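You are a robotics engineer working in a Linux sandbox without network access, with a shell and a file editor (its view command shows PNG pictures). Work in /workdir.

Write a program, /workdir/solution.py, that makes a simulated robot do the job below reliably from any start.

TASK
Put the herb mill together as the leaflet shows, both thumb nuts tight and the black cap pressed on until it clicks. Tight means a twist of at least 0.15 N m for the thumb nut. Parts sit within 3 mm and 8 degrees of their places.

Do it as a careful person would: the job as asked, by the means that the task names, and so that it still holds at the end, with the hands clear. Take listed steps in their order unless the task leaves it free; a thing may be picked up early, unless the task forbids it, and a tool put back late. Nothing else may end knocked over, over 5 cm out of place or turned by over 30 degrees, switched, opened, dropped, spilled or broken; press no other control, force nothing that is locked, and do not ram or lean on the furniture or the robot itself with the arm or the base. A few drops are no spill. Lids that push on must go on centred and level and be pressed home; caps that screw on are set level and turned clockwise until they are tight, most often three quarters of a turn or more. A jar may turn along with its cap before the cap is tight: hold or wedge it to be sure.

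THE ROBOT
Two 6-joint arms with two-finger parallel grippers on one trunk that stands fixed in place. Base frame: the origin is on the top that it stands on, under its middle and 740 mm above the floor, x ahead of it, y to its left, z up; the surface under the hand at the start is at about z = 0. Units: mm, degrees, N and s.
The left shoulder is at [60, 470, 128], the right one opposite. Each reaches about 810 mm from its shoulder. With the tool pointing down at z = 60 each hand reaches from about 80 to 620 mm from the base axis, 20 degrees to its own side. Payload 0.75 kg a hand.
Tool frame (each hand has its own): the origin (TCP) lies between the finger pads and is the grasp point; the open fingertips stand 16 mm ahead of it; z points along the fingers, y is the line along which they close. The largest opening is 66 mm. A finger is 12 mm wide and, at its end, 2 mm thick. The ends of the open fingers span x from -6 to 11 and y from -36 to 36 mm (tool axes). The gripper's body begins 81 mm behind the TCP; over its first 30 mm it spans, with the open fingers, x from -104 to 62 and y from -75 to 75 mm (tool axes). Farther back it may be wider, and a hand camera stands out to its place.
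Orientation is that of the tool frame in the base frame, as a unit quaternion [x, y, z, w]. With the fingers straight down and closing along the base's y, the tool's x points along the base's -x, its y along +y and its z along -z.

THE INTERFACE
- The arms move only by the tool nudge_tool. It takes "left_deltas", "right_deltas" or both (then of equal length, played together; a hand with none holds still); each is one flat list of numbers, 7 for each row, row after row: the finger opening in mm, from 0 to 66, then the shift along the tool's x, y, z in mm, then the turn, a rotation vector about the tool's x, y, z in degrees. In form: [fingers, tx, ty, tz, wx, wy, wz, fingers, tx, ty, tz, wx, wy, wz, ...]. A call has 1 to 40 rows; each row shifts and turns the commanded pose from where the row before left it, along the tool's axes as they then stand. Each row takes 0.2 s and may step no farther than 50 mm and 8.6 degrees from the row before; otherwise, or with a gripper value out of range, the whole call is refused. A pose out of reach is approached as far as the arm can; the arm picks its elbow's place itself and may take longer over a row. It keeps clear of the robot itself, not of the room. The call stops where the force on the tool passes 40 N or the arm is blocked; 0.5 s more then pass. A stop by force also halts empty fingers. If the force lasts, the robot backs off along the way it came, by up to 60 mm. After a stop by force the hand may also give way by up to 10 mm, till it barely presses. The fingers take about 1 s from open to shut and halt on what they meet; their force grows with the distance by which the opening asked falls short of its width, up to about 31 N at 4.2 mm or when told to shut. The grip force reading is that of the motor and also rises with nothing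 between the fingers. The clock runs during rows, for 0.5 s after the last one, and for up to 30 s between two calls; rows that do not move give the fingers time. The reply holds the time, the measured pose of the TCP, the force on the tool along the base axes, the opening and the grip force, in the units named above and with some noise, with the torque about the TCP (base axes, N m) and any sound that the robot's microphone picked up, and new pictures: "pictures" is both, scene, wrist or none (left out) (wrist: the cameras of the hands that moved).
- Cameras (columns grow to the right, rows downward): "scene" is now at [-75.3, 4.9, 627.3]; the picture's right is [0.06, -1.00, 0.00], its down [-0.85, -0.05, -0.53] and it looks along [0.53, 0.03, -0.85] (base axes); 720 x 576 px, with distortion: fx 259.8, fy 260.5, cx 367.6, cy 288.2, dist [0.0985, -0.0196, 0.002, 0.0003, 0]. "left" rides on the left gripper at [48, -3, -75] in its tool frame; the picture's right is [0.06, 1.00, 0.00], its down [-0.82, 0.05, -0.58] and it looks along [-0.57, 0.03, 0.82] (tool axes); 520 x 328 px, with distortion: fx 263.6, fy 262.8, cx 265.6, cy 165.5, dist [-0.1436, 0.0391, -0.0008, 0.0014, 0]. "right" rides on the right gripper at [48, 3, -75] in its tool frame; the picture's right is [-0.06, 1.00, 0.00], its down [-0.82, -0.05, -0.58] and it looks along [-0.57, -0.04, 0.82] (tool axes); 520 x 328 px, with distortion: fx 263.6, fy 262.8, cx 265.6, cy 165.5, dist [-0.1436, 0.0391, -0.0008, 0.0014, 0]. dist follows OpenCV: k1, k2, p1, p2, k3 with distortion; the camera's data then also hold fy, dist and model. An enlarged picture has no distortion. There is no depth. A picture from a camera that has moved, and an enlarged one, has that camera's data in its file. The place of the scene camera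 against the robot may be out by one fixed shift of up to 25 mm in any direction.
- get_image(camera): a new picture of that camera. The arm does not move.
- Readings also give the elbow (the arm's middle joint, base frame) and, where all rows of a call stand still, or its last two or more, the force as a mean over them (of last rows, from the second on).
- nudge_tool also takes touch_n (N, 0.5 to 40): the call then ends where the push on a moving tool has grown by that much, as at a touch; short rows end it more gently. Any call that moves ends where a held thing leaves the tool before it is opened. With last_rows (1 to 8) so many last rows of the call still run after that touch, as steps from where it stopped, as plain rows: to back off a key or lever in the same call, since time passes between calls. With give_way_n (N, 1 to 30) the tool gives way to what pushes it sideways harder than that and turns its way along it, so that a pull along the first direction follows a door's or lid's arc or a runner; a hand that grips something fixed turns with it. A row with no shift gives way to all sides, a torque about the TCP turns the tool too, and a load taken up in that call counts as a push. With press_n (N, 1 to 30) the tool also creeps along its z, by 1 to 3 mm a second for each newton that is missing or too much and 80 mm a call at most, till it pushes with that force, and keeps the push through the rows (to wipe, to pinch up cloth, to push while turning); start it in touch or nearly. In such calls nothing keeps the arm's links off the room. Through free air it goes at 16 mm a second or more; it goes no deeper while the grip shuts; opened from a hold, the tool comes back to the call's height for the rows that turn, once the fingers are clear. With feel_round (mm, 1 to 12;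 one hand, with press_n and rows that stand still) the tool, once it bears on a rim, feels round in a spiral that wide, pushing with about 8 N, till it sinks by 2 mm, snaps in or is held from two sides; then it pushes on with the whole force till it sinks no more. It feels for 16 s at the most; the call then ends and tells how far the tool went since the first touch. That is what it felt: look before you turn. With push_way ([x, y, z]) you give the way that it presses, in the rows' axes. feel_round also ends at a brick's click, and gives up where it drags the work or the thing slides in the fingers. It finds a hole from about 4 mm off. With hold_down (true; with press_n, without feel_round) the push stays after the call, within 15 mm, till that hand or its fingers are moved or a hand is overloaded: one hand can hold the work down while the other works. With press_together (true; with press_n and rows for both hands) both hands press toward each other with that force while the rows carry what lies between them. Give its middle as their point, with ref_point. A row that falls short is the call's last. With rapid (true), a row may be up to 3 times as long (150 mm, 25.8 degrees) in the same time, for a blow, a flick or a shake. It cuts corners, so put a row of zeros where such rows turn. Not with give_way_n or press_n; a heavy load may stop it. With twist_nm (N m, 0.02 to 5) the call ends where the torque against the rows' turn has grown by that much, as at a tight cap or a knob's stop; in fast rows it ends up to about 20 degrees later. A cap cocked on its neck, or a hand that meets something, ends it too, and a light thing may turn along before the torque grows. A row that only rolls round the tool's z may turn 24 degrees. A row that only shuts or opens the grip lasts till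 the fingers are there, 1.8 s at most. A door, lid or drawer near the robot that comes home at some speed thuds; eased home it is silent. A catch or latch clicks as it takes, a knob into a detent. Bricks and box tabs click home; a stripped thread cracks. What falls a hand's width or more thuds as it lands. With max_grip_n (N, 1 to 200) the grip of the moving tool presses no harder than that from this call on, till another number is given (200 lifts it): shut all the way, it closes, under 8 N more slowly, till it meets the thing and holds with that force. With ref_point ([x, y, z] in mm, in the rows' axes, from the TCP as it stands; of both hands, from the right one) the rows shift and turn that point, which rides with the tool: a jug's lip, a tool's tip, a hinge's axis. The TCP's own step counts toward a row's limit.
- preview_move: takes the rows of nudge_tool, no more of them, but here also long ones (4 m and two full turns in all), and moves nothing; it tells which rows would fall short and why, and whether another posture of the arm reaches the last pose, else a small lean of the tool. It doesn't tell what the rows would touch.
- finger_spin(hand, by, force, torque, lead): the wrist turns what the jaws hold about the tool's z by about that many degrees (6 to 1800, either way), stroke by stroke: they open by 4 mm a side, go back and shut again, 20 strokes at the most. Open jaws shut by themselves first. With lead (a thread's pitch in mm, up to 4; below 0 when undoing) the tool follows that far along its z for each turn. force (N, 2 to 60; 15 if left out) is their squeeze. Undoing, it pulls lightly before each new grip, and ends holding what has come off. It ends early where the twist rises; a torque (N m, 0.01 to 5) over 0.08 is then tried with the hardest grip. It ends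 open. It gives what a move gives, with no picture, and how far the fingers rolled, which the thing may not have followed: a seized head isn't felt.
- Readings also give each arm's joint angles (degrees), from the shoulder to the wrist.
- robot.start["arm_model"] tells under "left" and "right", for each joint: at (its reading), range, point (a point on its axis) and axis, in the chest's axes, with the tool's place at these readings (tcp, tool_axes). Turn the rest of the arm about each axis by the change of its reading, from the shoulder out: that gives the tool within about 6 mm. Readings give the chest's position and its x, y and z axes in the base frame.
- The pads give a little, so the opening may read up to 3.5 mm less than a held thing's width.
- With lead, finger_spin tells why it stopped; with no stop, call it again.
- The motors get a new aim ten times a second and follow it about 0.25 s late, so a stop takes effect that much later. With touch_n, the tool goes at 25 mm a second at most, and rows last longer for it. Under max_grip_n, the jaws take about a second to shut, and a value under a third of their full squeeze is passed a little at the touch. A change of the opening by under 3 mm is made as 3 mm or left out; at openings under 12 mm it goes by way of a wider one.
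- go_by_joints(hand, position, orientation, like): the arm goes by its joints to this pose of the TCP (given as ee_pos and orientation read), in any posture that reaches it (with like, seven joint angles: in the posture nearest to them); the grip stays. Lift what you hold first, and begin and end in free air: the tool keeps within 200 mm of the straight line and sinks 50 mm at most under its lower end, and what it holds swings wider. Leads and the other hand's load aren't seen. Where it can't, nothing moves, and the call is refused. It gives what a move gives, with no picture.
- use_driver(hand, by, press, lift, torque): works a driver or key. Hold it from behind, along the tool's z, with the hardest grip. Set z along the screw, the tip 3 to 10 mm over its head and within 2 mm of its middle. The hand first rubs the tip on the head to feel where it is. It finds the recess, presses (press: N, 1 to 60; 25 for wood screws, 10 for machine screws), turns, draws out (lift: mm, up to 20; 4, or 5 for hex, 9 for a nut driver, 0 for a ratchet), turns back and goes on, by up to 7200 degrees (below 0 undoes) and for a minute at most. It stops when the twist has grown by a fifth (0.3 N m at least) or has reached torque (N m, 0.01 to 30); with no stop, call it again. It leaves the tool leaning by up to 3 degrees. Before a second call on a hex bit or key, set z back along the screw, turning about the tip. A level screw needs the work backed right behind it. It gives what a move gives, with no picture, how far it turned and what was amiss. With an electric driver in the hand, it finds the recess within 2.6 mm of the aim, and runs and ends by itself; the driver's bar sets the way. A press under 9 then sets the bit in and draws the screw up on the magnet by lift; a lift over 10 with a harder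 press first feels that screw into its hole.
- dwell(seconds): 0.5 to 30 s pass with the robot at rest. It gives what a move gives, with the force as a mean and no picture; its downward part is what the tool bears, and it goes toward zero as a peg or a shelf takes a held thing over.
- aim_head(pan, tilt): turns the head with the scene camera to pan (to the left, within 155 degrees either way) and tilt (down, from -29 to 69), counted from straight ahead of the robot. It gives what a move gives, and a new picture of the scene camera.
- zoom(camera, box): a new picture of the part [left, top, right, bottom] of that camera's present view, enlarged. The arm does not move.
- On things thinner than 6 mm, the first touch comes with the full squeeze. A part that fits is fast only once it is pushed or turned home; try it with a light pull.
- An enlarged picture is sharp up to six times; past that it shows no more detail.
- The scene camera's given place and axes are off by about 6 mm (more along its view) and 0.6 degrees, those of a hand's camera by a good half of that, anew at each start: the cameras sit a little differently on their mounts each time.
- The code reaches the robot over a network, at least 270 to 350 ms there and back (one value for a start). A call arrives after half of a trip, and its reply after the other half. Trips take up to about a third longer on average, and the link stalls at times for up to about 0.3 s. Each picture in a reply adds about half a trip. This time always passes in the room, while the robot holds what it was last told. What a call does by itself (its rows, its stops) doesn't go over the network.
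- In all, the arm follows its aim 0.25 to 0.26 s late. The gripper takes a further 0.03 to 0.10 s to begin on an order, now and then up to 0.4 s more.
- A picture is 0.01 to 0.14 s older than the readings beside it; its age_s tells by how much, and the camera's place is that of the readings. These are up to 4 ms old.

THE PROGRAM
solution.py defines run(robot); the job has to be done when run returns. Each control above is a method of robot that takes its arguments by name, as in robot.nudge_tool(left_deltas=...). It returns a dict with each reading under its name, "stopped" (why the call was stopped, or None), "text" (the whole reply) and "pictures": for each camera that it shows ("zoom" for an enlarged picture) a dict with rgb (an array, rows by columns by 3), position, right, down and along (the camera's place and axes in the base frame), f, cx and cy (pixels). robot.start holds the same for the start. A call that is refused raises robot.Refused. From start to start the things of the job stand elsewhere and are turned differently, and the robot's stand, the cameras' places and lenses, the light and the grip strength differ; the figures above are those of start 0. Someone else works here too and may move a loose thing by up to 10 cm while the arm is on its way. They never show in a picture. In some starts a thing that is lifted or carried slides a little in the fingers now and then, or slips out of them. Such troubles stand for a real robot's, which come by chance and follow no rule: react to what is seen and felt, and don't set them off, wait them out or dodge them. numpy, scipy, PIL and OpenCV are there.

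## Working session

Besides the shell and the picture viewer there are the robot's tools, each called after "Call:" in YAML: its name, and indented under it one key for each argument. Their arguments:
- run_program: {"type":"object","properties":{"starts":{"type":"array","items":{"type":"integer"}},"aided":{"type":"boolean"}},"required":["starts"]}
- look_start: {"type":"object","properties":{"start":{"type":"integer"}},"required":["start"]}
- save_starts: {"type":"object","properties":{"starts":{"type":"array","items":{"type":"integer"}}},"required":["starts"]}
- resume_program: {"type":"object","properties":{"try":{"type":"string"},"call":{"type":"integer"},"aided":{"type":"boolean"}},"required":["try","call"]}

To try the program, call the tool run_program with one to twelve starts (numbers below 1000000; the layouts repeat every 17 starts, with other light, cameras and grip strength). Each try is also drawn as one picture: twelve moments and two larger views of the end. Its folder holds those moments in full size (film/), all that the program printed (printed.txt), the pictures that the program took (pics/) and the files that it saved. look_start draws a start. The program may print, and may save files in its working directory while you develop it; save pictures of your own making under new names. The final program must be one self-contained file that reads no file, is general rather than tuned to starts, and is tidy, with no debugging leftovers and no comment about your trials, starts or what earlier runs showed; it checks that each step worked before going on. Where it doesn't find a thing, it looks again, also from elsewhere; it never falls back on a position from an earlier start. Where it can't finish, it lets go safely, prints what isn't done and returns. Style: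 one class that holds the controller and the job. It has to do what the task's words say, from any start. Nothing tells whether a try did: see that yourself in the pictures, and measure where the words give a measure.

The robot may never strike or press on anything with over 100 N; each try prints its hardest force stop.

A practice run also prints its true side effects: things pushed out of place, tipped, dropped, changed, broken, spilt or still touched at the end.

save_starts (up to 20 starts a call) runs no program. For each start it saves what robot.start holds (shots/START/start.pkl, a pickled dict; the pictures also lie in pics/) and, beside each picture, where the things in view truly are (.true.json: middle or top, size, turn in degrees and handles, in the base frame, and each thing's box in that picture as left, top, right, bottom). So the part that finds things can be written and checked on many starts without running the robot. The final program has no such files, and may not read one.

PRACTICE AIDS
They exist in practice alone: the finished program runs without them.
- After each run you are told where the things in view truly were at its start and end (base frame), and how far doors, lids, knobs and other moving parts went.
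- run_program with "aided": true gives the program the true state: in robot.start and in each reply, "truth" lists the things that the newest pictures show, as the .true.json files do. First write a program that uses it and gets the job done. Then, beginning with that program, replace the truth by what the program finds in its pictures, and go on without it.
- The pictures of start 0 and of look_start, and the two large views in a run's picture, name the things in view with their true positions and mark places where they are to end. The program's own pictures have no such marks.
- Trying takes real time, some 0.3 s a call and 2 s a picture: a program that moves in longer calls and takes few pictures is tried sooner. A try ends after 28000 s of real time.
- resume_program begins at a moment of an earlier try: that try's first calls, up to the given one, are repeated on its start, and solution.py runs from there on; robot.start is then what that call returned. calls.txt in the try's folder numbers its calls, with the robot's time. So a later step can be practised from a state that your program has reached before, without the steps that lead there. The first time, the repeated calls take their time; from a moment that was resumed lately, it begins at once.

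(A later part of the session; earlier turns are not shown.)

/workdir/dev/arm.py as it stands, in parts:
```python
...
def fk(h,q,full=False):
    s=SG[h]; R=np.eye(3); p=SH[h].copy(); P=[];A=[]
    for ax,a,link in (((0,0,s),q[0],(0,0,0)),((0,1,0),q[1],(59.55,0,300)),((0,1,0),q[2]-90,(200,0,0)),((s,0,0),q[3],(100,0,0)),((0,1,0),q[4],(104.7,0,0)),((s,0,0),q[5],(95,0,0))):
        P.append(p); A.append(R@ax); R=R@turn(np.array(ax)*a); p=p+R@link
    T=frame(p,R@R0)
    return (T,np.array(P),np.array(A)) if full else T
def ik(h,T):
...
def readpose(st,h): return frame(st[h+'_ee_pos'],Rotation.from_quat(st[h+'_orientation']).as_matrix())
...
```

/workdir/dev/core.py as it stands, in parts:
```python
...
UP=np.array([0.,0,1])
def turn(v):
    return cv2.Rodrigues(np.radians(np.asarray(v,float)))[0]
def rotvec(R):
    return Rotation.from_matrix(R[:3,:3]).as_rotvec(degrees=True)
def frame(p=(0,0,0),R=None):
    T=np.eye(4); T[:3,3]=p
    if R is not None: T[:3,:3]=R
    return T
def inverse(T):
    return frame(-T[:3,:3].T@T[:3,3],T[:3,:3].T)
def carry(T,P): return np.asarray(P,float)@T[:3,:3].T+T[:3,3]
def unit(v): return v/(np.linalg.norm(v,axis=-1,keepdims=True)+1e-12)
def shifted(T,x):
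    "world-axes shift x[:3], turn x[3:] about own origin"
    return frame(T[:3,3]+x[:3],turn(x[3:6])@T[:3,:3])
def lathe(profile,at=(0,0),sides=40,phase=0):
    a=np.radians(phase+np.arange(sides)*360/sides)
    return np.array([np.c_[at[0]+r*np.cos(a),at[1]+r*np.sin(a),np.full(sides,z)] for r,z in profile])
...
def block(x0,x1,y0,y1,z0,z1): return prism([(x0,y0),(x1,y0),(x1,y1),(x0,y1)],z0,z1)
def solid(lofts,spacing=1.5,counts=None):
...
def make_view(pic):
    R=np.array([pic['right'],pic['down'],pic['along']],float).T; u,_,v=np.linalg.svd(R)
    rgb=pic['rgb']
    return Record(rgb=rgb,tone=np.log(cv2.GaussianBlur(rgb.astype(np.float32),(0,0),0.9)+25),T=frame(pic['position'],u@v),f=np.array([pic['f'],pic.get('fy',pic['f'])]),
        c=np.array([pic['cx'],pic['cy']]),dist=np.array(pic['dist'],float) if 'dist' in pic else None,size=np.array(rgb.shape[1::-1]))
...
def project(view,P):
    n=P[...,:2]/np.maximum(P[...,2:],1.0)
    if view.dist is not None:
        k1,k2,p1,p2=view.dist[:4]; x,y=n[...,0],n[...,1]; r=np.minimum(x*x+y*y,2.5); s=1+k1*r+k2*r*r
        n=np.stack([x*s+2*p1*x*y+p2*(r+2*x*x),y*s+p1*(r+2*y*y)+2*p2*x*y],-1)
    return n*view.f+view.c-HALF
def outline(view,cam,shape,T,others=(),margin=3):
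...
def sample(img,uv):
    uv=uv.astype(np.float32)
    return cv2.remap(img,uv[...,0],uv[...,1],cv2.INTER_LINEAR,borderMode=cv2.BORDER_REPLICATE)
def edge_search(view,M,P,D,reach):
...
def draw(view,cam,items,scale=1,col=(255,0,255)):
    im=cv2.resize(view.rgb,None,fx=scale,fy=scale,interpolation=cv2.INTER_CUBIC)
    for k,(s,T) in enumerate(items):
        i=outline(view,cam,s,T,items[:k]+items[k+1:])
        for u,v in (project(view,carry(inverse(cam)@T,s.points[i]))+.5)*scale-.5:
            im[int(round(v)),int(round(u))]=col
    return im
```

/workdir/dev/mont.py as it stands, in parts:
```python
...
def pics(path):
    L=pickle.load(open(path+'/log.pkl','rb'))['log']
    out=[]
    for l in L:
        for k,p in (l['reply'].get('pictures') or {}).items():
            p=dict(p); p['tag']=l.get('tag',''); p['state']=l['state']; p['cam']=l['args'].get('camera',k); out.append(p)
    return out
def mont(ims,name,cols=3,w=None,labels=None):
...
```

View /workdir/runs/004_start0/film.png

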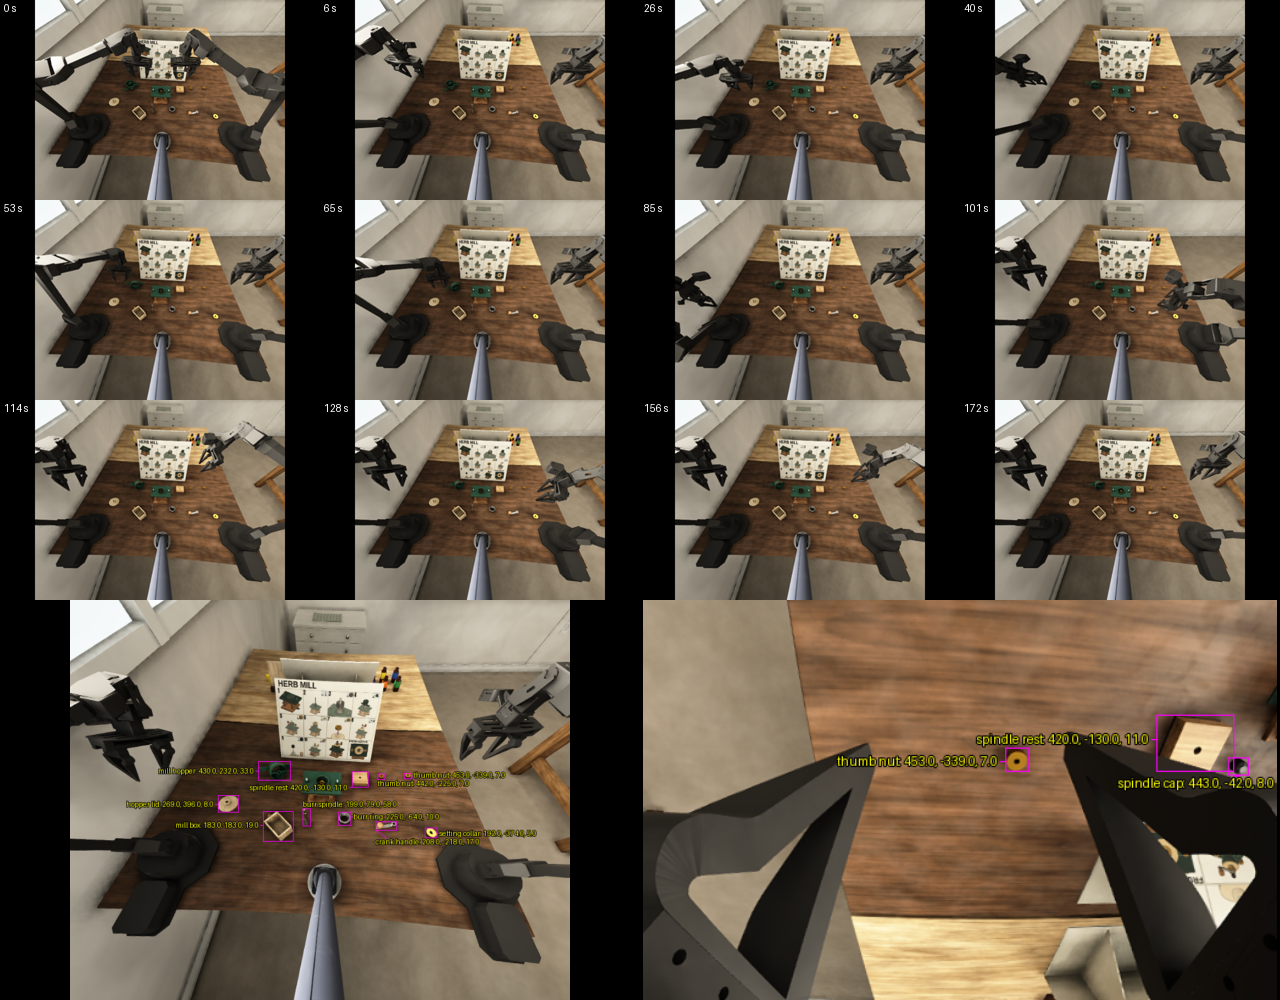

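```bash
cd /workdir; cat >> dev/core.py <<'E'
def edge_maps(view,slack):
    key=('maps',slack)
    if not hasattr(view,'cache'): view.cache={}
    if key not in view.cache:
        gx,gy=(cv2.Sobel(view.tone,cv2.CV_32F,*d)/8 for d in((1,0),(0,1)))
        xx,xy,yy=(gx*gx).sum(2),(gx*gy).sum(2),(gy*gy).sum(2)
        size=np.sqrt(xx+yy); a=0.5*np.arctan2(2*xy,xx-yy); pure=np.hypot(xx-yy,2*xy)/(xx+yy+1e-9)
        s=np.clip((size-0.012)/0.05,0,1)*pure
        disc=cv2.getStructuringElement(cv2.MORPH_ELLIPSE,(2*slack+1,)*2)
        maps=[cv2.GaussianBlur(cv2.dilate((s*np.cos(a-k*np.pi/8)**8).astype(np.float32),disc),(0,0),0.5+slack/2) for k in range(8)]
        view.cache[key]=np.array([m-0.5*maps[(k+4)%8] for k,m in enumerate(maps)])
    return view.cache[key]
def slide(view,M,shape,i,reach,slack):
    i=i[::max(1,len(i)//250)]
    uv=project(view,carry(M,shape.points[i])); t=project(view,carry(M,shape.points[i]+shape.along[i]*.5))-uv
    w=np.linalg.norm(t,axis=1)*shape.length[i]; w/=w.sum()
    bins=np.round(np.arctan2(t[:,0],-t[:,1])*8/np.pi).astype(int)%8
    maps=np.pad(edge_maps(view,slack),((0,0),(reach,reach),(reach,reach)))
    score=np.zeros((2*reach+1,)*2,np.float32)
    for (u,v),b,k in zip(np.round(uv).astype(int),bins,w): score+=np.float32(k)*maps[b,v:v+2*reach+1,u:u+2*reach+1]
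    return score
def aim_camera(view,cam,shape,T,reach,rolls=(-6,-3,0,3,6),others=()):
    i=outline(view,cam,shape,T,others); best=(-1,cam)
    d=unit(carry(T,shape.points[i]).mean(0)-cam[:3,3])
    for a in rolls:
        c=frame(cam[:3,3],turn(d*a)@cam[:3,:3])
        i=outline(view,c,shape,T,others)
        s=slide(view,inverse(c)@T,shape,i,reach,4); v,u=np.unravel_index(s.argmax(),s.shape)
        if s.max()>best[0]:
            dc=c[:3,:3].T@d; e=unit(np.r_[dc[:2]/dc[2]+(np.array([u,v])-reach)/view.f,1])
            best=(s.max(),frame(c[:3,3],c[:3,:3]@turn(np.degrees(np.cross(e,dc)))))
    return best
def match(view,M,shape,i,reach):
    uv,n,off,st,fore=edge_search(view,M,shape.points[i],shape.along[i],int(np.ceil(reach*2)))
    like=st*np.exp(-0.5*(off/reach)**2); k=like.argmax(1); r=np.arange(len(k))
    w=np.minimum(fore*shape.length[i],6)/6
    return uv+n*off[r,k][:,None],n,like[r,k]*w,np.sum(w*np.max(st*(np.abs(off)<1.5),1))/max(w.sum(),1e-9)
def fit(pairs,x,sigma,reaches=(10,6,4,2.5,1.5,1.5),x0=None):
    "pairs(x) -> list of (view, cam, shape, T, others)"
    x=np.array(x,float); sigma=np.array(sigma,float); x0=x.copy() if x0 is None else x0; seen=None
    for n,reach in enumerate(reaches):
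        now=pairs(x)
        if n%3==0: seen=[outline(*p) for p in now]
        found=[match(v,inverse(c)@T,s,i,reach) if len(i) else None for (v,c,s,T,_),i in zip(now,seen)]
        if not any(found): return x,[0]*len(now),np.diag(sigma**2)
        def res(x): return np.concatenate([np.sum((project(v,carry(inverse(c)@T,s.points[i]))-m[0])*m[1],1) for (v,c,s,T,_),i,m in zip(pairs(x),seen,found) if m])
        w0=np.concatenate([m[2] for m in found if m]); r=res(x)
        J=np.stack([(res(x+1e-2*e)-r)/1e-2 for e in np.eye(len(x))],1); dx=np.zeros(len(x))
        for _ in range(4):
            w=w0/(1+((r+J@dx)/(0.4*reach))**2)/4
            H=J.T@(J*w[:,None])+np.diag(sigma**-2); dx=-np.linalg.solve(H,J.T@(w*r)+(x-x0)/sigma**2)
        x=x+dx
    return x,[m[3] if m else 0 for m in found],np.linalg.inv(H)
E
cat > dev/models.py <<'E'
from core import *
MILL=dict(a=53,b=75,h=66,t=8,so=26.5,si=23.5,sh=74,ch=1.2,lr=19,lz=66,br=8,bz=66,bh=4,bc=1.2,s=58,pr=8.5,pr2=7.5,ph=73,sr=3,st=86,bx0=-77,bx1=55,by=55,bt=8,wx0=-45,wx1=45,wy0=30,wy1=45,lin=48)
def mill(g):
    g=Record(**g)
    k=np.arange(40)*2*np.pi/40
    L=[block(-g.a,g.a,-g.b,g.b,g.h-g.t,g.h),block(g.bx0,g.bx1,-g.by,g.by,0,g.bt),
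       block(g.wx0,g.wx1,g.wy0,g.wy1,g.bt,g.h-g.t),block(g.wx0,g.wx1,-g.wy1,-g.wy0,g.bt,g.h-g.t),
       lathe([(g.so,g.h),(g.so,g.sh),(g.si+g.ch,g.sh),(g.si,g.sh-g.ch),(g.si,g.h+.01)])]
    for y in(-g.s,g.s): L.append(lathe([(g.pr,g.h),(g.pr2,g.ph),(g.sr,g.ph),(g.sr,g.st-.6),(g.sr-.6,g.st),(0,g.st)],(0,y),24))
    return L
E
cat > dev/t1.py <<'E'
from arm import *
from mont import *
from models import *
np.set_printoptions(precision=2,suppress=True,linewidth=160)
S=solid(mill(MILL)); print(len(S.points),len(S.faces))
import time
out=[];ims=[]
for run in('004_start0','004_start2','003_start0'):
  T=None
  for p in pics('/workdir/runs/'+run):
    if not p['tag'] or p['tag'][0]=='v': continue
    v=make_view(p); t=time.time()
    if T is None:
        T=frame([351,30,0]); s=slide(v,inverse(v.T)@T,S,outline(v,v.T,S,T),100,3); a,b=np.unravel_index(s.argmax(),s.shape)
        T=frame([351-(a-100)*.5,30-(b-100)*.45,0]); x,q,_=fit(lambda x:[(v,v.T,S,frame([x[0],x[1],0]),())],T[:2,3],[20,20]); T=frame([*x,0]); print(run,x,q)
    if len(outline(v,v.T,S,T))<300: continue
    sc,c=aim_camera(v,v.T,S,T,120)
    x,q,C=fit(lambda x:[(v,shifted(c,x),S,T,())],np.zeros(6),[15,15,15,4,4,4],(14,10,7,5,4,3,2,1.5,1.5)); c=shifted(c,x)
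    print(p['tag'],'%.2f %.2f'%(sc,q[0]),c[:3,3]-v.T[:3,3],rotvec(c@inverse(v.T)),'%.1f'%(time.time()-t))
    if q[0]>.4: out.append((run,p['tag'],p,inverse(T)@c))
    if len(ims)<40: ims.append(draw(v,c,[(S,T)]))
pickle.dump(out,open('mv.pkl','wb'))
mont(ims[::4][:9],'/workdir/m.png',3,520)
E
cd dev; python3 t1.py
```

```text
3984 448
004_start0 [352.25  42.17] [np.float64(0.6243207450303296)]
mill 0.83 0.75 [9.26 4.08 3.1 ] [-0.48  0.78  0.09] 1.3
r0 0.67 0.55 [ 4.02 18.4   3.02] [ 0.77 -3.19  0.82] 0.5
r1 0.73 0.70 [ 6.02 13.97  1.27] [ 0.97 -0.94  2.21] 0.4
r2 0.76 0.74 [ 3.45 11.36  0.06] [-0.57  0.    1.96] 0.4
r3 0.75 0.65 [ 4.74 14.25  3.1 ] [ 0.51 -1.09  1.71] 0.4
r4 0.75 0.72 [-1.06 19.51 -0.92] [ 2.08 -1.99  2.01] 0.3
r5 0.74 0.66 [ 5.43 13.71  2.53] [ 0.34 -1.92  1.24] 0.3
r6 0.78 0.73 [ 4.18 10.96  0.57] [ 0.93 -0.59  2.38] 0.4
r7 0.77 0.78 [1.24 8.05 0.2 ] [ 1.2  -0.43  2.53] 0.4
r8 0.68 0.57 [ 6.58 12.84  3.62] [ 1.19 -2.68  1.06] 0.4
r9 0.77 0.66 [ 0.51 18.11 -2.04] [ 1.14 -1.53  2.33] 0.4
r10 0.75 0.71 [ 5.74 14.81  0.35] [ 0.7  -0.64  2.24] 0.4
r11 0.71 0.65 [ 6.33 13.24  0.3 ] [ 0.65 -0.9   1.66] 0.4
r12 0.67 0.60 [6.12 6.54 8.94] [ 0.89 -1.73  1.66] 0.3
r13 0.74 0.73 [ 6.03 16.33 -1.9 ] [ 0.69 -1.74  2.03] 0.3
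r14 0.78 0.75 [3.39 7.61 0.85] [0.34 0.31 2.68] 0.3
r15 0.76 0.73 [ 4.5  13.12  0.73] [-0.06 -0.26  1.94] 0.3
r16 0.68 0.59 [6.43 5.82 5.99] [ 1.01 -2.86  1.07] 0.3
r17 0.72 0.70 [ 5.07 13.31  2.86] [ 0.7  -1.25  1.96] 0.3
r18 0.59 0.55 [-2.58  5.78 -0.93] [ 1.52 -1.13  1.94] 0.3
r19 0.60 0.59 [ 3.79 11.35 -0.5 ] [ 0.75 -0.83  2.28] 0.3
r20 0.71 0.65 [7.09 5.36 6.45] [ 0.95 -2.34  1.46] 0.3
r21 0.69 0.62 [ 2.38 14.03  3.34] [ 0.04 -2.76  0.94] 0.3
r22 0.71 0.63 [ 6.91 14.46  3.58] [ 0.4  -2.44  1.08] 0.3
r23 0.56 0.38 [12.42 11.93  3.76] [-2.07 -2.08  5.72] 0.3
004_start2 [349.3   24.41] [np.float64(0.5137947403966784)]
mill 0.82 0.71 [11.41  0.8  -6.4 ] [-0.25  0.51  0.17] 0.8
r0 0.53 0.50 [  1.95  -1.93 -11.46] [ 0.38 -1.27  2.33] 0.3
r1 0.16 0.10 [13.14 10.51  4.23] [ 1.82 13.12  4.91] 0.3
r2 0.73 0.77 [  1.75   8.84 -12.17] [-0.16 -0.83  1.24] 0.3
r3 0.63 0.73 [ -1.63   6.85 -13.12] [-0.28 -0.93  1.3 ] 0.3
r4 0.56 0.57 [  0.4   -3.98 -12.77] [ 0.61 -1.35  2.  ] 0.3
r5 0.65 0.70 [ -0.38   4.63 -12.63] [-0.75 -1.32  1.15] 0.3
r6 0.72 0.74 [-0.14  9.85 -7.3 ] [-0.56 -0.15  1.06] 0.3
r7 0.66 0.74 [ -0.86   6.61 -10.88] [-0.69 -0.72  1.06] 0.3
r8 0.50 0.39 [ -5.28   7.61 -18.45] [ 0.35 -2.47  0.43] 0.3
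r9 0.41 0.37 [-15.13  -3.55  11.88] [-1.3  -3.23  1.31] 0.2
r10 0.72 0.76 [ 1.05  3.44 -5.48] [-0.86  0.06  1.22] 0.3
r11 0.70 0.69 [ 1.2   0.52 -7.24] [-0.62 -0.89  1.19] 0.3
r12 0.73 0.75 [  0.49   3.14 -10.6 ] [-0.74 -1.82  1.02] 0.3
r13 0.70 0.71 [ 2.42  2.78 -4.07] [-0.94 -0.46  1.46] 0.3
r14 0.68 0.75 [-2.48  2.48 -8.12] [-0.71 -0.49  1.  ] 0.3
r15 0.59 0.59 [-2.41 -2.67 -5.94] [ 0.02 -0.91  1.48] 0.3
r16 0.51 0.45 [  4.09   2.88 -16.14] [ 0.35 -1.59  1.99] 0.3
r17 0.72 0.75 [ 0.82  0.86 -8.5 ] [-0.62 -0.48  1.1 ] 0.3
r18 0.32 0.20 [ -2.72 -29.36   2.82] [ 1.65 -2.93 -8.46] 0.3
r19 0.44 0.46 [ -8.69   4.43 -14.07] [-0.38 -2.17  1.1 ] 0.3
r20 0.71 0.73 [-1.27  2.98 -2.19] [-1.16 -0.58  1.18] 0.3
r21 0.49 0.51 [-2.75  7.57 -9.09] [-0.65 -0.74  1.17] 0.3
r23 0.76 0.88 [-5.33 -2.55 -7.17] [-0.23 -1.52  1.19] 0.2
003_start0 [352.27  42.12] [np.float64(0.6224280080931022)]
mill 0.83 0.75 [9.28 4.22 3.13] [-0.49  0.78  0.09] 1.0
z0 0.81 0.77 [ 3.94 13.28 -1.85] [ 0.52  0.9  -2.7 ] 0.3
z1 0.74 0.67 [ 4.19 13.   -3.2 ] [ 1.65  0.85 -2.06] 0.3
z2 0.72 0.67 [ 5.36 14.65 -3.88] [ 1.85  0.87 -1.78] 0.3
z3 0.71 0.63 [ 0.93 13.25 -7.79] [ 0.56 -1.19 -2.  ] 0.3
z4 0.63 0.54 [ 1.8   0.33 12.2 ] [ 3.36 -1.27 -1.6 ] 0.4
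z5 0.70 0.65 [ -5.97  30.28 -11.87] [-3.33 -1.16 -1.12] 0.4
z6 0.71 0.64 [ -3.69  29.21 -10.73] [-2.94 -0.79 -1.32] 0.3
z7 0.77 0.65 [-0.14 12.2  -5.  ] [ 0.62 -0.86 -2.2 ] 0.4
```

View /workdir/m.png

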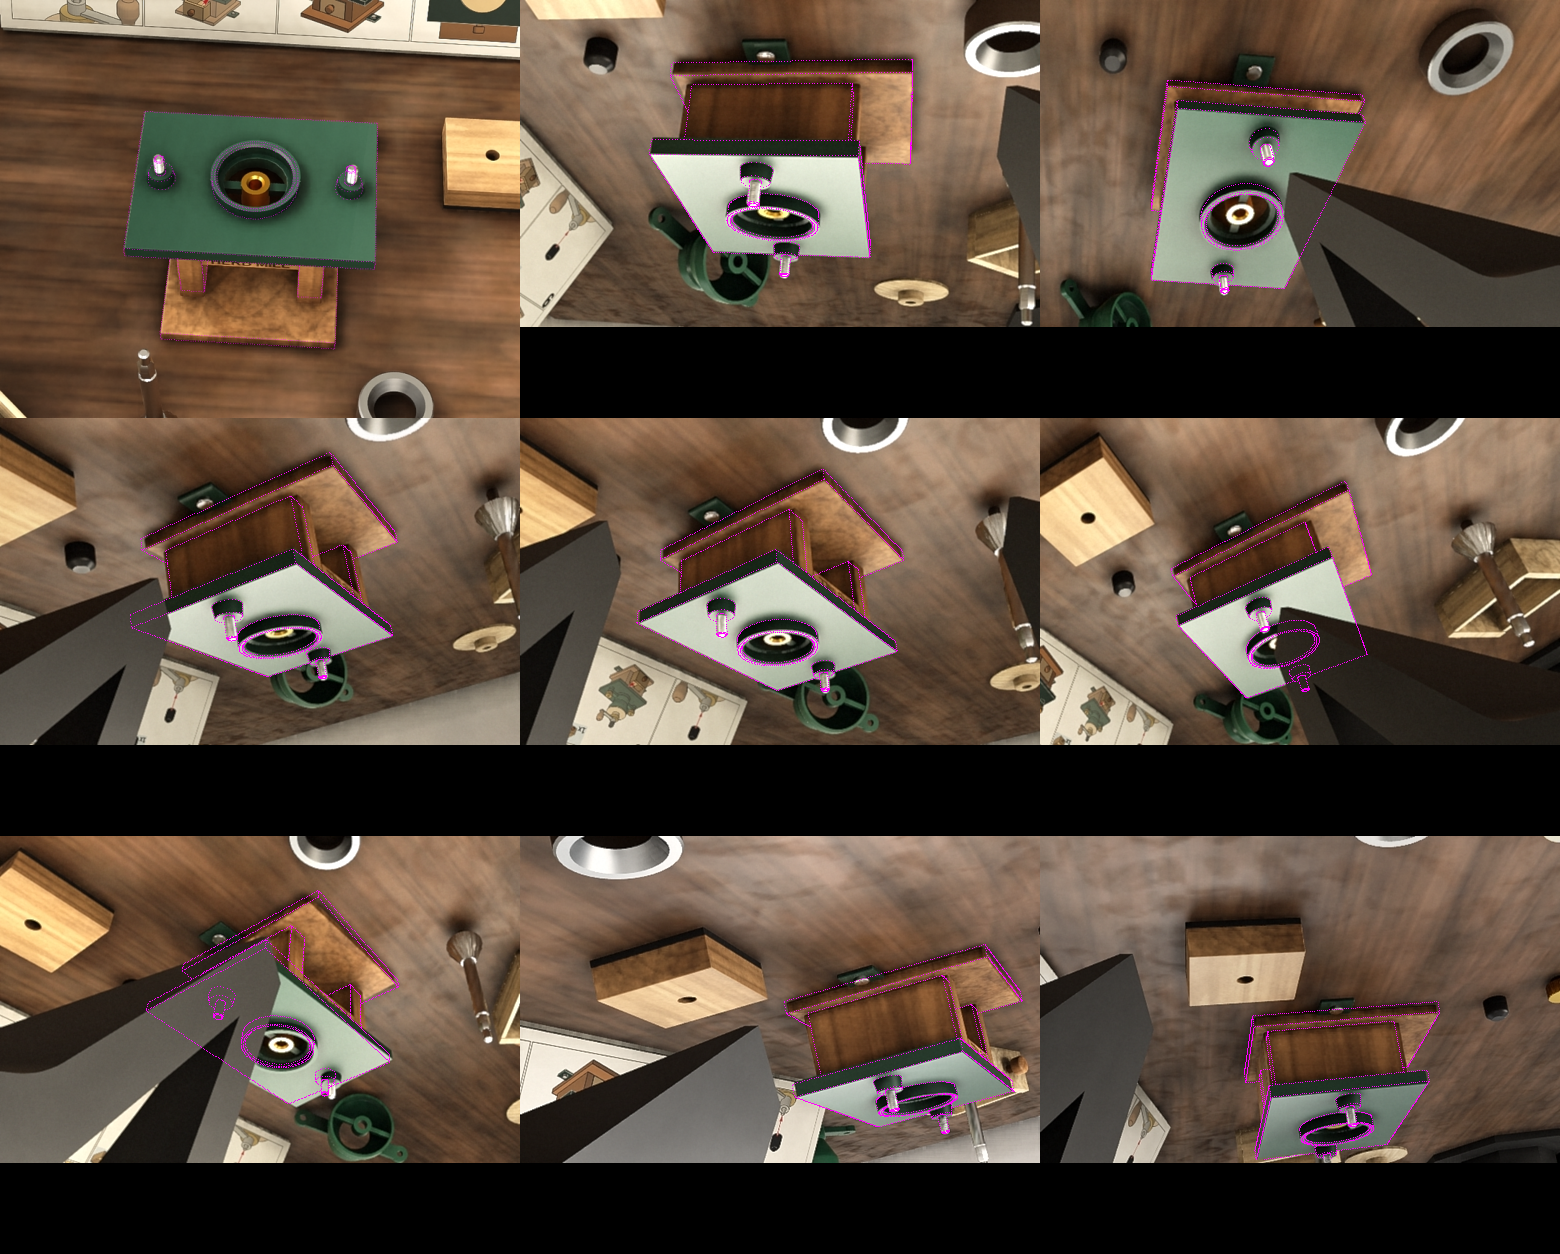

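```bash
cd /workdir/dev; cat > ba.py <<'E'
from core import *
def bundle(build,g,free,views,cams,reaches=(4,3,2,2,1.5,1.5,1.5),others=None,csig=(20,20,20,5,5,5),verbose=True):
    g=dict(g); cams=list(cams); n=len(free); g0=dict(g)
    for reach in reaches:
        S=solid(build(g)); dP=[(solid(build({**g,k:g[k]+.01}),counts=S.counts).points-S.points)/.01 for k in free]
        H=np.eye(n)/25; b=np.array([(g[k]-g0[k])/25 for k in free]); back=[]; Q=[]
        for j,(v,c) in enumerate(zip(views,cams)):
            i=outline(v,c,S,np.eye(4),others[j] if others else ()); tgt,nn,w,q=match(v,inverse(c),S,i,reach); Q.append(q)
            f=lambda c,P:np.sum((project(v,carry(inverse(c),P))-tgt)*nn,1)
            P=S.points[i]; r=f(c,P); w=w/(1+(r/(.4*reach))**2)
            A=np.stack([(f(c,P+.01*d[i])-r)/.01 for d in dP],1); B=np.stack([(f(shifted(c,e*.01),P)-r)/.01 for e in np.eye(6)],1)
            BB=np.linalg.inv(B.T@(B*w[:,None])+np.diag(1/np.array(csig,float)**2)); AB=A.T@(B*w[:,None]); Br=B.T@(w*r)
            H+=A.T@(A*w[:,None])-AB@BB@AB.T; b+=A.T@(w*r)-AB@BB@Br; back.append((BB,AB,Br))
        d=-np.linalg.solve(H,b)
        for k,x in zip(free,d): g[k]+=x
        cams=[shifted(c,-BB@(Br+AB.T@d)) for c,(BB,AB,Br) in zip(cams,back)]
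    if verbose: print(' '.join(f'{k}={g[k]:.2f}±{s:.2f}' for k,s in zip(free,np.sqrt(np.diag(np.linalg.inv(H))))),'q',np.round(np.mean(Q),2))
    return g,cams,Q
E
cat > models.py <<'E'
from core import *
MILL=dict(a=53,b=75,h=66,t=8,so=26.5,si=23.5,sh=74,ch=1.2,lr=19,lz=66,br=8,bz=66,bh=3.5,bc=1.2,s=58,pr=8.5,pr2=7.5,ph=73,sr=3,st=86,bx0=-77,bx1=55,by=55,bt=8,wx0=-45,wx1=45,wy0=30,wy1=45,lin=50,tx=12,ty=76,tz=3,ox=0,lx=-45)
def mill(g):
    g=Record(**g)
    c=np.arctan2(75,53); ang=np.r_[np.linspace(-c,c,13)[:-1],np.linspace(c,np.pi-c,9)[:-1]]; ang=np.r_[ang,ang+np.pi]; u=np.c_[np.cos(ang),np.sin(ang)]
    rim=u/np.max(np.abs(u)/[53,75],1)[:,None]*[g.a/53,g.b/75]+[g.ox,0]
    R=lambda r,z:np.c_[u*r,np.full(len(u),z)]; E=lambda z:np.c_[rim,np.full(len(u),z)]
    L=[[R(g.lr,g.h-g.t),E(g.h-g.t),E(g.h),R(g.so,g.h),R(g.so,g.sh),R(g.si+g.ch,g.sh),R(g.si,g.sh-g.ch),R(g.si,g.lz),R(g.lr,g.lz),R(g.lr,g.h-g.t)],
       block(g.bx0,g.bx1,-g.by,g.by,0,g.bt),block(-g.tx,g.tx,-g.ty,g.ty,0,g.tz),
       block(g.wx0,g.wx1,g.wy0,g.wy1,g.bt,g.h-g.t),block(g.wx0,g.wx1,-g.wy1,-g.wy0,g.bt,g.h-g.t),block(g.lx,g.lx+8,-g.wy0,g.wy0,g.lin,g.h-g.t),
       lathe([(g.br,50),(g.br,g.bz),(g.bh+g.bc,g.bz),(g.bh,g.bz-g.bc),(g.bh,50)],sides=32)]
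    for y in(-g.s,g.s): L.append(lathe([(g.pr,g.h),(g.pr2,g.ph),(g.sr,g.ph),(g.sr,g.st-.6),(g.sr-.6,g.st),(0,g.st)],(0,y),24))
    return L
E
cat > t2.py <<'E'
from arm import *
from mont import *
from models import *
from ba import *
D=pickle.load(open('mv.pkl','rb')); V=[make_view(d[2]) for d in D]; C=[d[3] for d in D]
free=[k for k in MILL if k not in('b',)]
g,C,Q=bundle(mill,MILL,free,V,C,(6,6,5,5,4,4,3,3,3,2,2,2,1.5,1.5,1.5))
print(np.round(Q,2))
pickle.dump((g,C),open('mv2.pkl','wb'))
S=solid(mill(g))
mont([draw(V[k],C[k],[(S,np.eye(4))],2*520/V[k].size[0])[:654] for k in(0,12,-6,-5)],'/workdir/m.png',2,780)
E
python3 t2.py
```

```text
a=53.27±0.03 h=66.23±0.05 t=9.09±0.03 so=27.49±0.02 si=22.89±0.02 sh=73.52±0.06 ch=0.09±0.03 lr=19.25±0.04 lz=66.56±0.06 br=9.22±0.03 bz=66.94±0.07 bh=3.78±0.06 bc=1.78±0.07 s=59.12±0.03 pr=8.51±0.04 pr2=7.96±0.03 ph=74.29±0.07 sr=3.09±0.03 st=86.84±0.08 bx0=-76.84±0.04 bx1=55.09±0.06 by=55.28±0.03 bt=6.44±0.04 wx0=-46.82±0.06 wx1=49.03±0.06 wy0=29.74±0.06 wy1=44.54±0.07 lin=50.00±5.00 tx=11.78±0.04 ty=77.16±0.07 tz=2.11±0.06 ox=0.07±0.02 lx=-45.00±5.00 q 0.8
[0.91 0.75 0.9  0.84 0.88 0.85 0.84 0.89 0.87 0.75 0.85 0.83 0.79 0.7
 0.88 0.85 0.82 0.61 0.89 0.63 0.65 0.75 0.82 0.84 0.87 0.57 0.89 0.79
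 0.59 0.81 0.85 0.8  0.91 0.81 0.83 0.89 0.83 0.57 0.54 0.86 0.46 0.91
 0.57 0.9  0.91 0.89 0.89 0.9  0.93 0.57 0.65 0.92 0.84]
```

View /workdir/m.png

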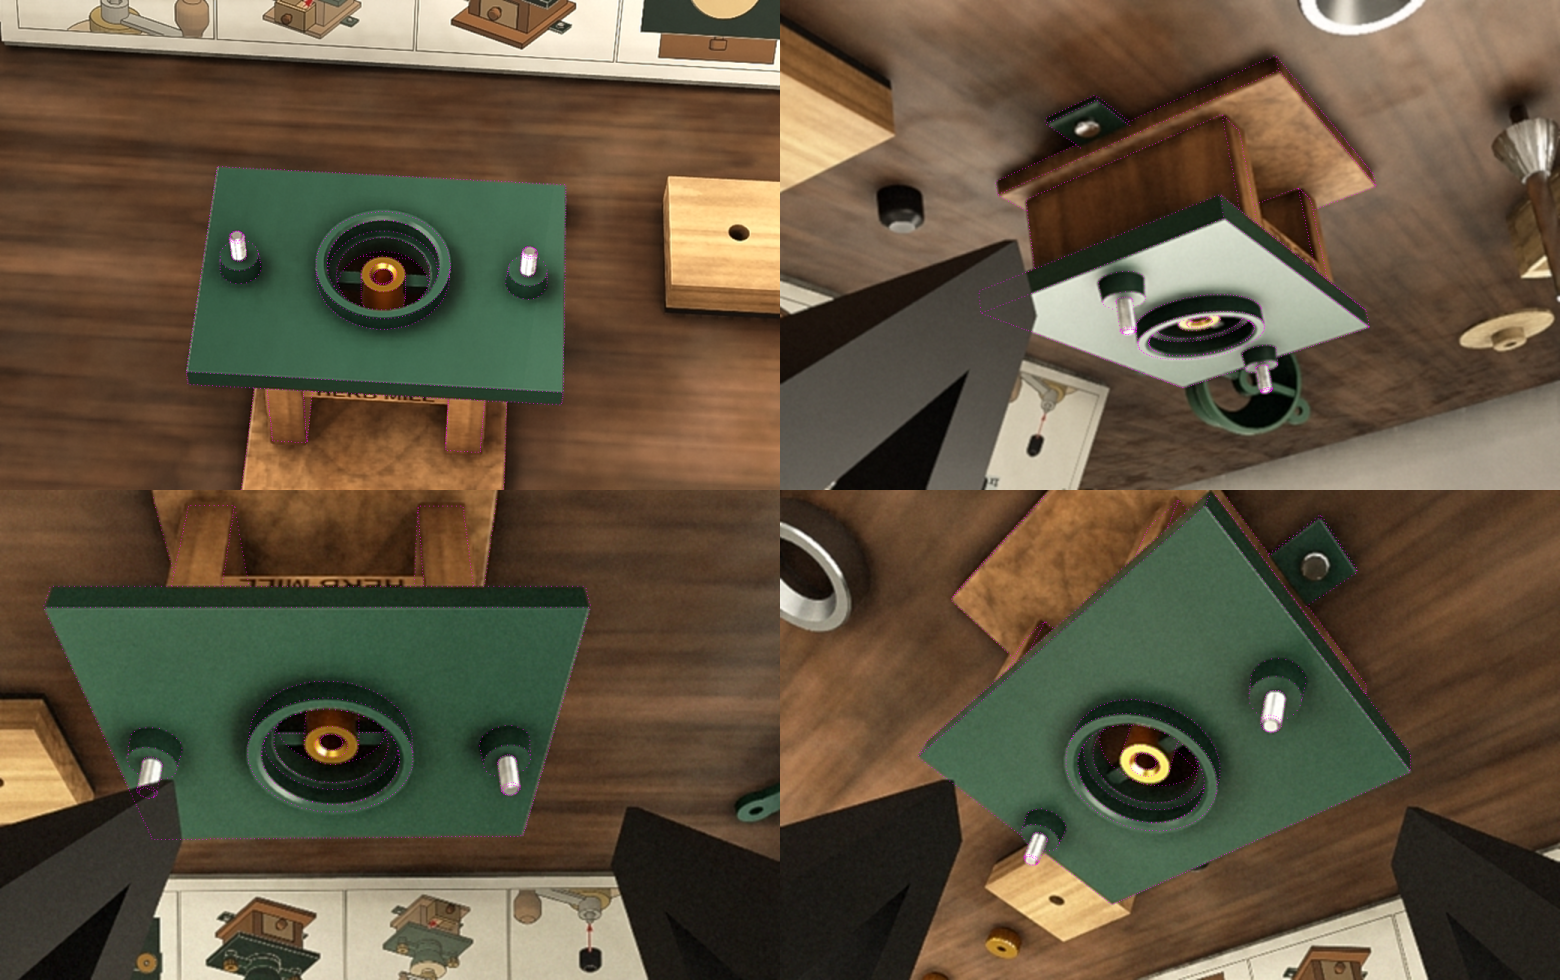

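```bash
cd /workdir/dev; cat > t3.py <<'E'
from arm import *
from mont import *
import models
from ba import *
g,C=pickle.load(open('mv2.pkl','rb')); k=76/75
g={a:b*k for a,b in g.items()}; g.update(lin=50,lx=-47,ox=0,si=23.5,ch=1,bz=g['bz']); print({a:round(float(b),1) for a,b in g.items()})
D=pickle.load(open('mv.pkl','rb')); V=[make_view(d[2]) for d in D]
C=[frame(c[:3,3]*k,c[:3,:3]) for c in C]
S=solid(models.mill(g)); out=[]
for d,v,c in zip(D,V,C):
    x,q,cov=fit(lambda x:[(v,shifted(c,x),S,np.eye(4),())],np.zeros(6),[15,15,15,4,4,4],(3,2,1.5,1.5))
    out.append(dict(run=d[0],tag=d[1],state=d[2]['state'],cam=shifted(c,x),read=v.T,cov=cov,q=q[0]))
pickle.dump((g,out),open('mv3.pkl','wb'))
E
python3 t3.py; cat > t4.py <<'E'
from arm import *
import pickle
from scipy.optimize import least_squares
np.set_printoptions(precision=2,suppress=True,linewidth=160)
g,out=pickle.load(open('mv3.pkl','rb'))
def grav(h,q):
    T,P,A=fk(h,q,True)
    pts=[(1,0.8,P[1]+(P[2]-P[1])*0.75),(2,0.32,(P[2]+P[3])/2),(3,0.41,(P[3]+P[4])/2),(4,0.12,P[4]+(P[5]-P[4])*.45),(5,0.75,carry(T,[-8,0,-95]))]
    return np.array([sum(m*9.81e-3*A[j]@np.cross(c-P[j],-UP) for k,m,c in pts if k>=j) for j in range(6)])
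for run in('004_start0','004_start2'):
  O=[o for o in out if o['run']==run and o['tag'][0]=='r' and o['q']>.62]; h='right'
  Q=[ik(h,readpose(o['state'],h)) for o in O]; G=[grav(h,q) for q in Q]
  mount=inverse(readpose(O[0]['state'],h))@O[0]['read']
  for name,sig in (('offsets',[10]*3+[2]*6+[3,3,3,.5,.5,.5]+[1e-4]*6),('flex',[10]*3+[2]*6+[3,3,3,.5,.5,.5]+[1]*6)):
    def pred(x,q,t): return fk(h,q+x[3:9]+x[15:21]*t)@frame(x[9:12],turn(x[12:15]))@mount
    def errs(x): return [np.r_[(o['cam'][:3,3]+[351,30,0]+x[:3])-(p:=pred(x,q,t))[:3,3],rotvec(o['cam']@inverse(p))] for o,q,t in zip(O,Q,G)]
    W=[np.linalg.cholesky(np.linalg.inv(o['cov']+np.diag([.3,.3,.3,.1,.1,.1])**2)).T for o in O]
    s=least_squares(lambda x:np.r_[np.concatenate([w@e for w,e in zip(W,errs(x))]),x/sig],np.zeros(21))
    x=s.x; print(run,name,'cost %.0f'%s.cost,len(O),'mill',x[:3],'off',x[3:9],'mount',x[9:15],'flex',x[15:]); E=np.array(errs(x)); print('  rms',E.std(0))
  for o,q,t,e in zip(O,Q,G,E):
    qt=ik(h,frame([351,30,0]+x[:3])@o['cam']@inverse(frame(x[9:12],turn(x[12:15]))@mount))
    print(o['tag'],'%.2f'%o['q'],e,qt-q,t[1:5])
E
python3 t4.py
```

```text
{'a': 54.0, 'b': 76.0, 'h': 67.1, 't': 9.2, 'so': 27.9, 'si': 23.5, 'sh': 74.5, 'ch': 1.0, 'lr': 19.5, 'lz': 67.4, 'br': 9.3, 'bz': 67.8, 'bh': 3.8, 'bc': 1.8, 's': 59.9, 'pr': 8.6, 'pr2': 8.1, 'ph': 75.3, 'sr': 3.1, 'st': 88.0, 'bx0': -77.9, 'bx1': 55.8, 'by': 56.0, 'bt': 6.5, 'wx0': -47.4, 'wx1': 49.7, 'wy0': 30.1, 'wy1': 45.1, 'lin': 50.0, 'tx': 11.9, 'ty': 78.2, 'tz': 2.1, 'ox': 0.0, 'lx': -47.0}
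004_start0 offsets cost 16 22 mill [-0.74  2.13 -1.08] off [-0.26  0.07 -0.27  1.    0.24 -2.66] mount [ 1.4   1.11 -6.93  0.26  0.06 -0.17] flex [-0. -0.  0.  0.  0.  0.]
  rms [0.69 0.45 0.51 0.09 0.08 0.08]
004_start0 flex cost 15 22 mill [-0.69  2.33 -2.26] off [-0.26  0.13 -0.74  1.03  0.26 -2.66] mount [ 1.51  1.17 -5.87  0.28 -0.08 -0.17] flex [ 0.   -0.    0.11  0.36  0.15  0.05]
  rms [0.73 0.44 0.41 0.07 0.08 0.08]
r0 0.75 [-1.38  0.18  0.26 -0.06  0.04 -0.15] [-0.45 -0.16 -0.24  0.81  0.3  -2.59] [ 1.78  3.21 -0.44 -0.48]
r1 0.87 [ 0.07 -0.22  0.53 -0.01 -0.07  0.05] [-0.3   0.11 -0.41  0.85  0.34 -2.7 ] [ 4.22  3.92 -0.47  0.05]
r2 0.82 [ 0.21  0.17  0.24  0.02 -0.03 -0.08] [-0.29  0.15 -0.35  1.07  0.34 -2.61] [2.38 4.26 0.22 0.37]
r3 0.83 [-0.15  0.21 -0.03  0.   -0.06  0.03] [-0.19  0.08 -0.26  0.86  0.22 -2.65] [ 1.82  4.07 -0.48  0.15]
r4 0.81 [ 1.04  0.55 -0.2   0.01  0.1   0.12] [-0.18  0.5  -0.99  0.99  0.52 -2.47] [ 7.95  3.45 -0.41 -0.22]
r5 0.81 [-0.57 -0.16  0.22  0.01 -0.02 -0.09] [-0.37  0.   -0.29  0.82  0.28 -2.63] [ 2.33  3.64 -0.62 -0.2 ]
r6 0.86 [ 0.96 -0.38 -0.5   0.09  0.06  0.1 ] [-0.42  0.25 -0.37  1.08  0.34 -2.91] [ 5.69  4.08 -0.34  0.22]
r7 0.86 [ 0.63 -0.32 -0.75  0.16  0.13  0.03] [-0.4   0.14 -0.24  1.18  0.21 -2.78] [ 7.79  3.92 -0.2   0.18]
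r8 0.75 [ 0.21  0.06  0.14 -0.01  0.08  0.03] [-0.2   0.17 -0.46  0.86  0.23 -2.56] [ 2.88  3.19 -0.44 -0.47]
r9 0.83 [ 0.31  0.9  -0.34  0.07 -0.09  0.09] [-0.16  0.1  -0.24  0.95  0.11 -2.71] [ 6.13  3.77 -0.41 -0.  ]
r10 0.81 [ 0.02  0.17  0.44 -0.05  0.06  0.05] [-0.21  0.2  -0.41  0.9   0.43 -2.61] [ 1.27  4.21 -0.29  0.32]
r11 0.77 [-0.35 -0.02 -0.09 -0.07  0.08 -0.12] [-0.17  0.1  -0.26  0.75  0.3  -2.34] [ 1.6   4.24 -0.33  0.36]
r12 0.74 [ 0.19 -0.18  0.49 -0.02 -0.02 -0.04] [-0.29  0.13 -0.45  0.83  0.29 -2.6 ] [ 2.78  3.64 -0.51 -0.17]
r13 0.86 [-0.09 -0.05  0.59 -0.14 -0.05  0.12] [-0.22  0.09 -0.43  0.69  0.36 -2.68] [ 3.8   3.89 -0.59  0.01]
r14 0.84 [-0.16  0.44  0.07 -0.08 -0.    0.04] [-0.19  0.22 -0.44  1.01  0.4  -2.64] [4.92 4.02 0.05 0.22]
r15 0.80 [ 0.13  0.47  0.15 -0.03  0.12 -0.07] [-0.3   0.26 -0.38  1.12  0.38 -2.62] [1.66 4.32 0.02 0.45]
r17 0.86 [-0.67 -0.05  0.83 -0.01 -0.07 -0.13] [-0.25 -0.03 -0.35  0.81  0.3  -2.47] [ 2.65  3.98 -0.51  0.1 ]
r18 0.62 [-1.03 -0.23 -0.57  0.09 -0.19 -0.07] [-0.18 -0.17  0.23  0.9  -0.15 -2.57] [ 6.99  4.2  -0.15  0.32]
r19 0.64 [-0.05  0.05  0.51 -0.05 -0.09  0.04] [-0.21  0.09 -0.36  0.81  0.33 -2.62] [ 3.3   4.19 -0.34  0.28]
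r20 0.82 [ 0.48 -1.41  0.31  0.03 -0.01  0.01] [-0.47  0.25 -0.59  0.78  0.44 -2.74] [ 5.23  3.49 -0.59 -0.28]
r21 0.82 [-2.24  0.29  0.55 -0.08 -0.01 -0.15] [-0.46 -0.39 -0.05  0.73  0.31 -2.57] [ 2.8   3.34 -0.59 -0.32]
r22 0.83 [ 0.06  0.38  0.58 -0.1   0.07  0.  ] [-0.12  0.01 -0.45  0.88  0.21 -2.43] [ 1.4   3.25 -0.42 -0.47]
004_start2 offsets cost 13 13 mill [ 0.53  0.36 -1.55] off [ 0.36  0.1   0.44 -0.79 -0.84 -1.4 ] mount [ 2.8   1.11 -2.46  0.04 -0.1  -0.09] flex [ 0. -0.  0. -0.  0. -0.]
  rms [0.86 0.74 0.95 0.14 0.09 0.07]
004_start2 flex cost 10 13 mill [ 1.87 -0.6  -2.49] off [ 0.36  0.32 -0.8  -1.05 -0.9  -1.38] mount [ 3.73  0.38 -1.97 -0.   -0.16 -0.09] flex [-0.   -0.03  0.29 -0.46 -0.25 -0.13]
  rms [0.78 0.56 0.65 0.12 0.08 0.06]
r2 0.89 [-0.15 -0.71 -0.31  0.12 -0.05 -0.02] [ 0.19  0.41  0.04 -0.92 -0.71 -1.57] [ 2.4   3.12 -0.34 -0.56]
r3 0.77 [ 0.59 -0.59 -0.53  0.16  0.03  0.02] [ 0.23  0.36  0.22 -0.71 -0.83 -1.54] [ 4.5   3.78 -0.46 -0.08]
r5 0.79 [-0.19  0.64  0.65 -0.15  0.01 -0.03] [ 0.7   0.21  0.26 -1.04 -0.99 -0.97] [ 1.08  4.01 -0.49  0.1 ]
r6 0.84 [ 0.61  0.15  1.   -0.18  0.08  0.06] [ 0.46  0.27 -0.24 -0.97 -0.57 -1.19] [ 7.36  3.45 -0.38 -0.36]
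r7 0.78 [-1.56 -0.39  0.06  0.12 -0.07 -0.09] [-0.11  0.11  0.34 -0.77 -0.52 -1.65] [ 1.71  3.57 -0.56 -0.25]
r10 0.88 [ 0.48 -0.08  0.5   0.    0.1  -0.07] [ 0.39  0.32 -0.03 -0.89 -0.69 -1.2 ] [ 5.67  3.72 -0.37 -0.11]
r11 0.80 [-0.58  0.09 -0.36 -0.02 -0.05 -0.06] [ 0.51  0.16  0.5  -0.99 -1.06 -1.21] [ 0.63  4.1  -0.32  0.25]
r12 0.82 [ 0.4  -0.37 -0.29 -0.03 -0.16  0.15] [ 0.23  0.3   0.47 -0.83 -1.02 -1.77] [ 0.74  4.29 -0.34  0.36]
r13 0.88 [ 0.19  0.74 -0.16 -0.17 -0.12 -0.03] [ 0.6   0.14  0.32 -0.86 -1.14 -1.22] [ 2.14  3.54 -0.46 -0.26]
r14 0.82 [-2.03 -0.2  -0.44  0.14 -0.17 -0.09] [ 0.04 -0.13  0.73 -0.63 -0.86 -1.67] [ 3.42  3.79 -0.56 -0.07]
r17 0.84 [-0.66  0.16 -0.54 -0.03 -0.11 -0.04] [ 0.37  0.07  0.54 -0.83 -1.06 -1.43] [ 2.18  3.87 -0.51  0.02]
r20 0.90 [-0.31 -0.11  0.86 -0.13  0.01 -0.02] [ 0.36  0.07  0.11 -0.9  -0.76 -1.27] [ 4.65  3.33 -0.53 -0.37]
r23 0.90 [-0.05  1.38 -1.42 -0.03 -0.05 -0.03] [ 0.58  0.3   0.51 -1.04 -1.29 -1.24] [ 4.51  4.03 -0.24  0.22]
```

```bash
cd /workdir/dev; cat > t5.py <<'E'
from arm import *
from mont import *
ims=[]
for s in range(17):
    st=pickle.load(open(f'/workdir/shots/{s}/start.pkl','rb')); v=make_view(st['pictures']['scene'])
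    X,Y=np.meshgrid(np.arange(800,-200,-4.),np.arange(750,-750,-4.),indexing='ij')
    im=sample(v.rgb,project(v,carry(inverse(v.T),np.stack([X,Y,0*X],-1))))
    for y in(500,600,-500,-600,0): im[::4,int((750-y)/4)]=(0,255,255)
    for x in(0,500): im[int((800-x)/4),::4]=(0,255,255)
    ims.append(im)
mont(ims[:16],'/workdir/m.png',4,None,range(17))
E
python3 t5.py
```

```text
(no output)
```

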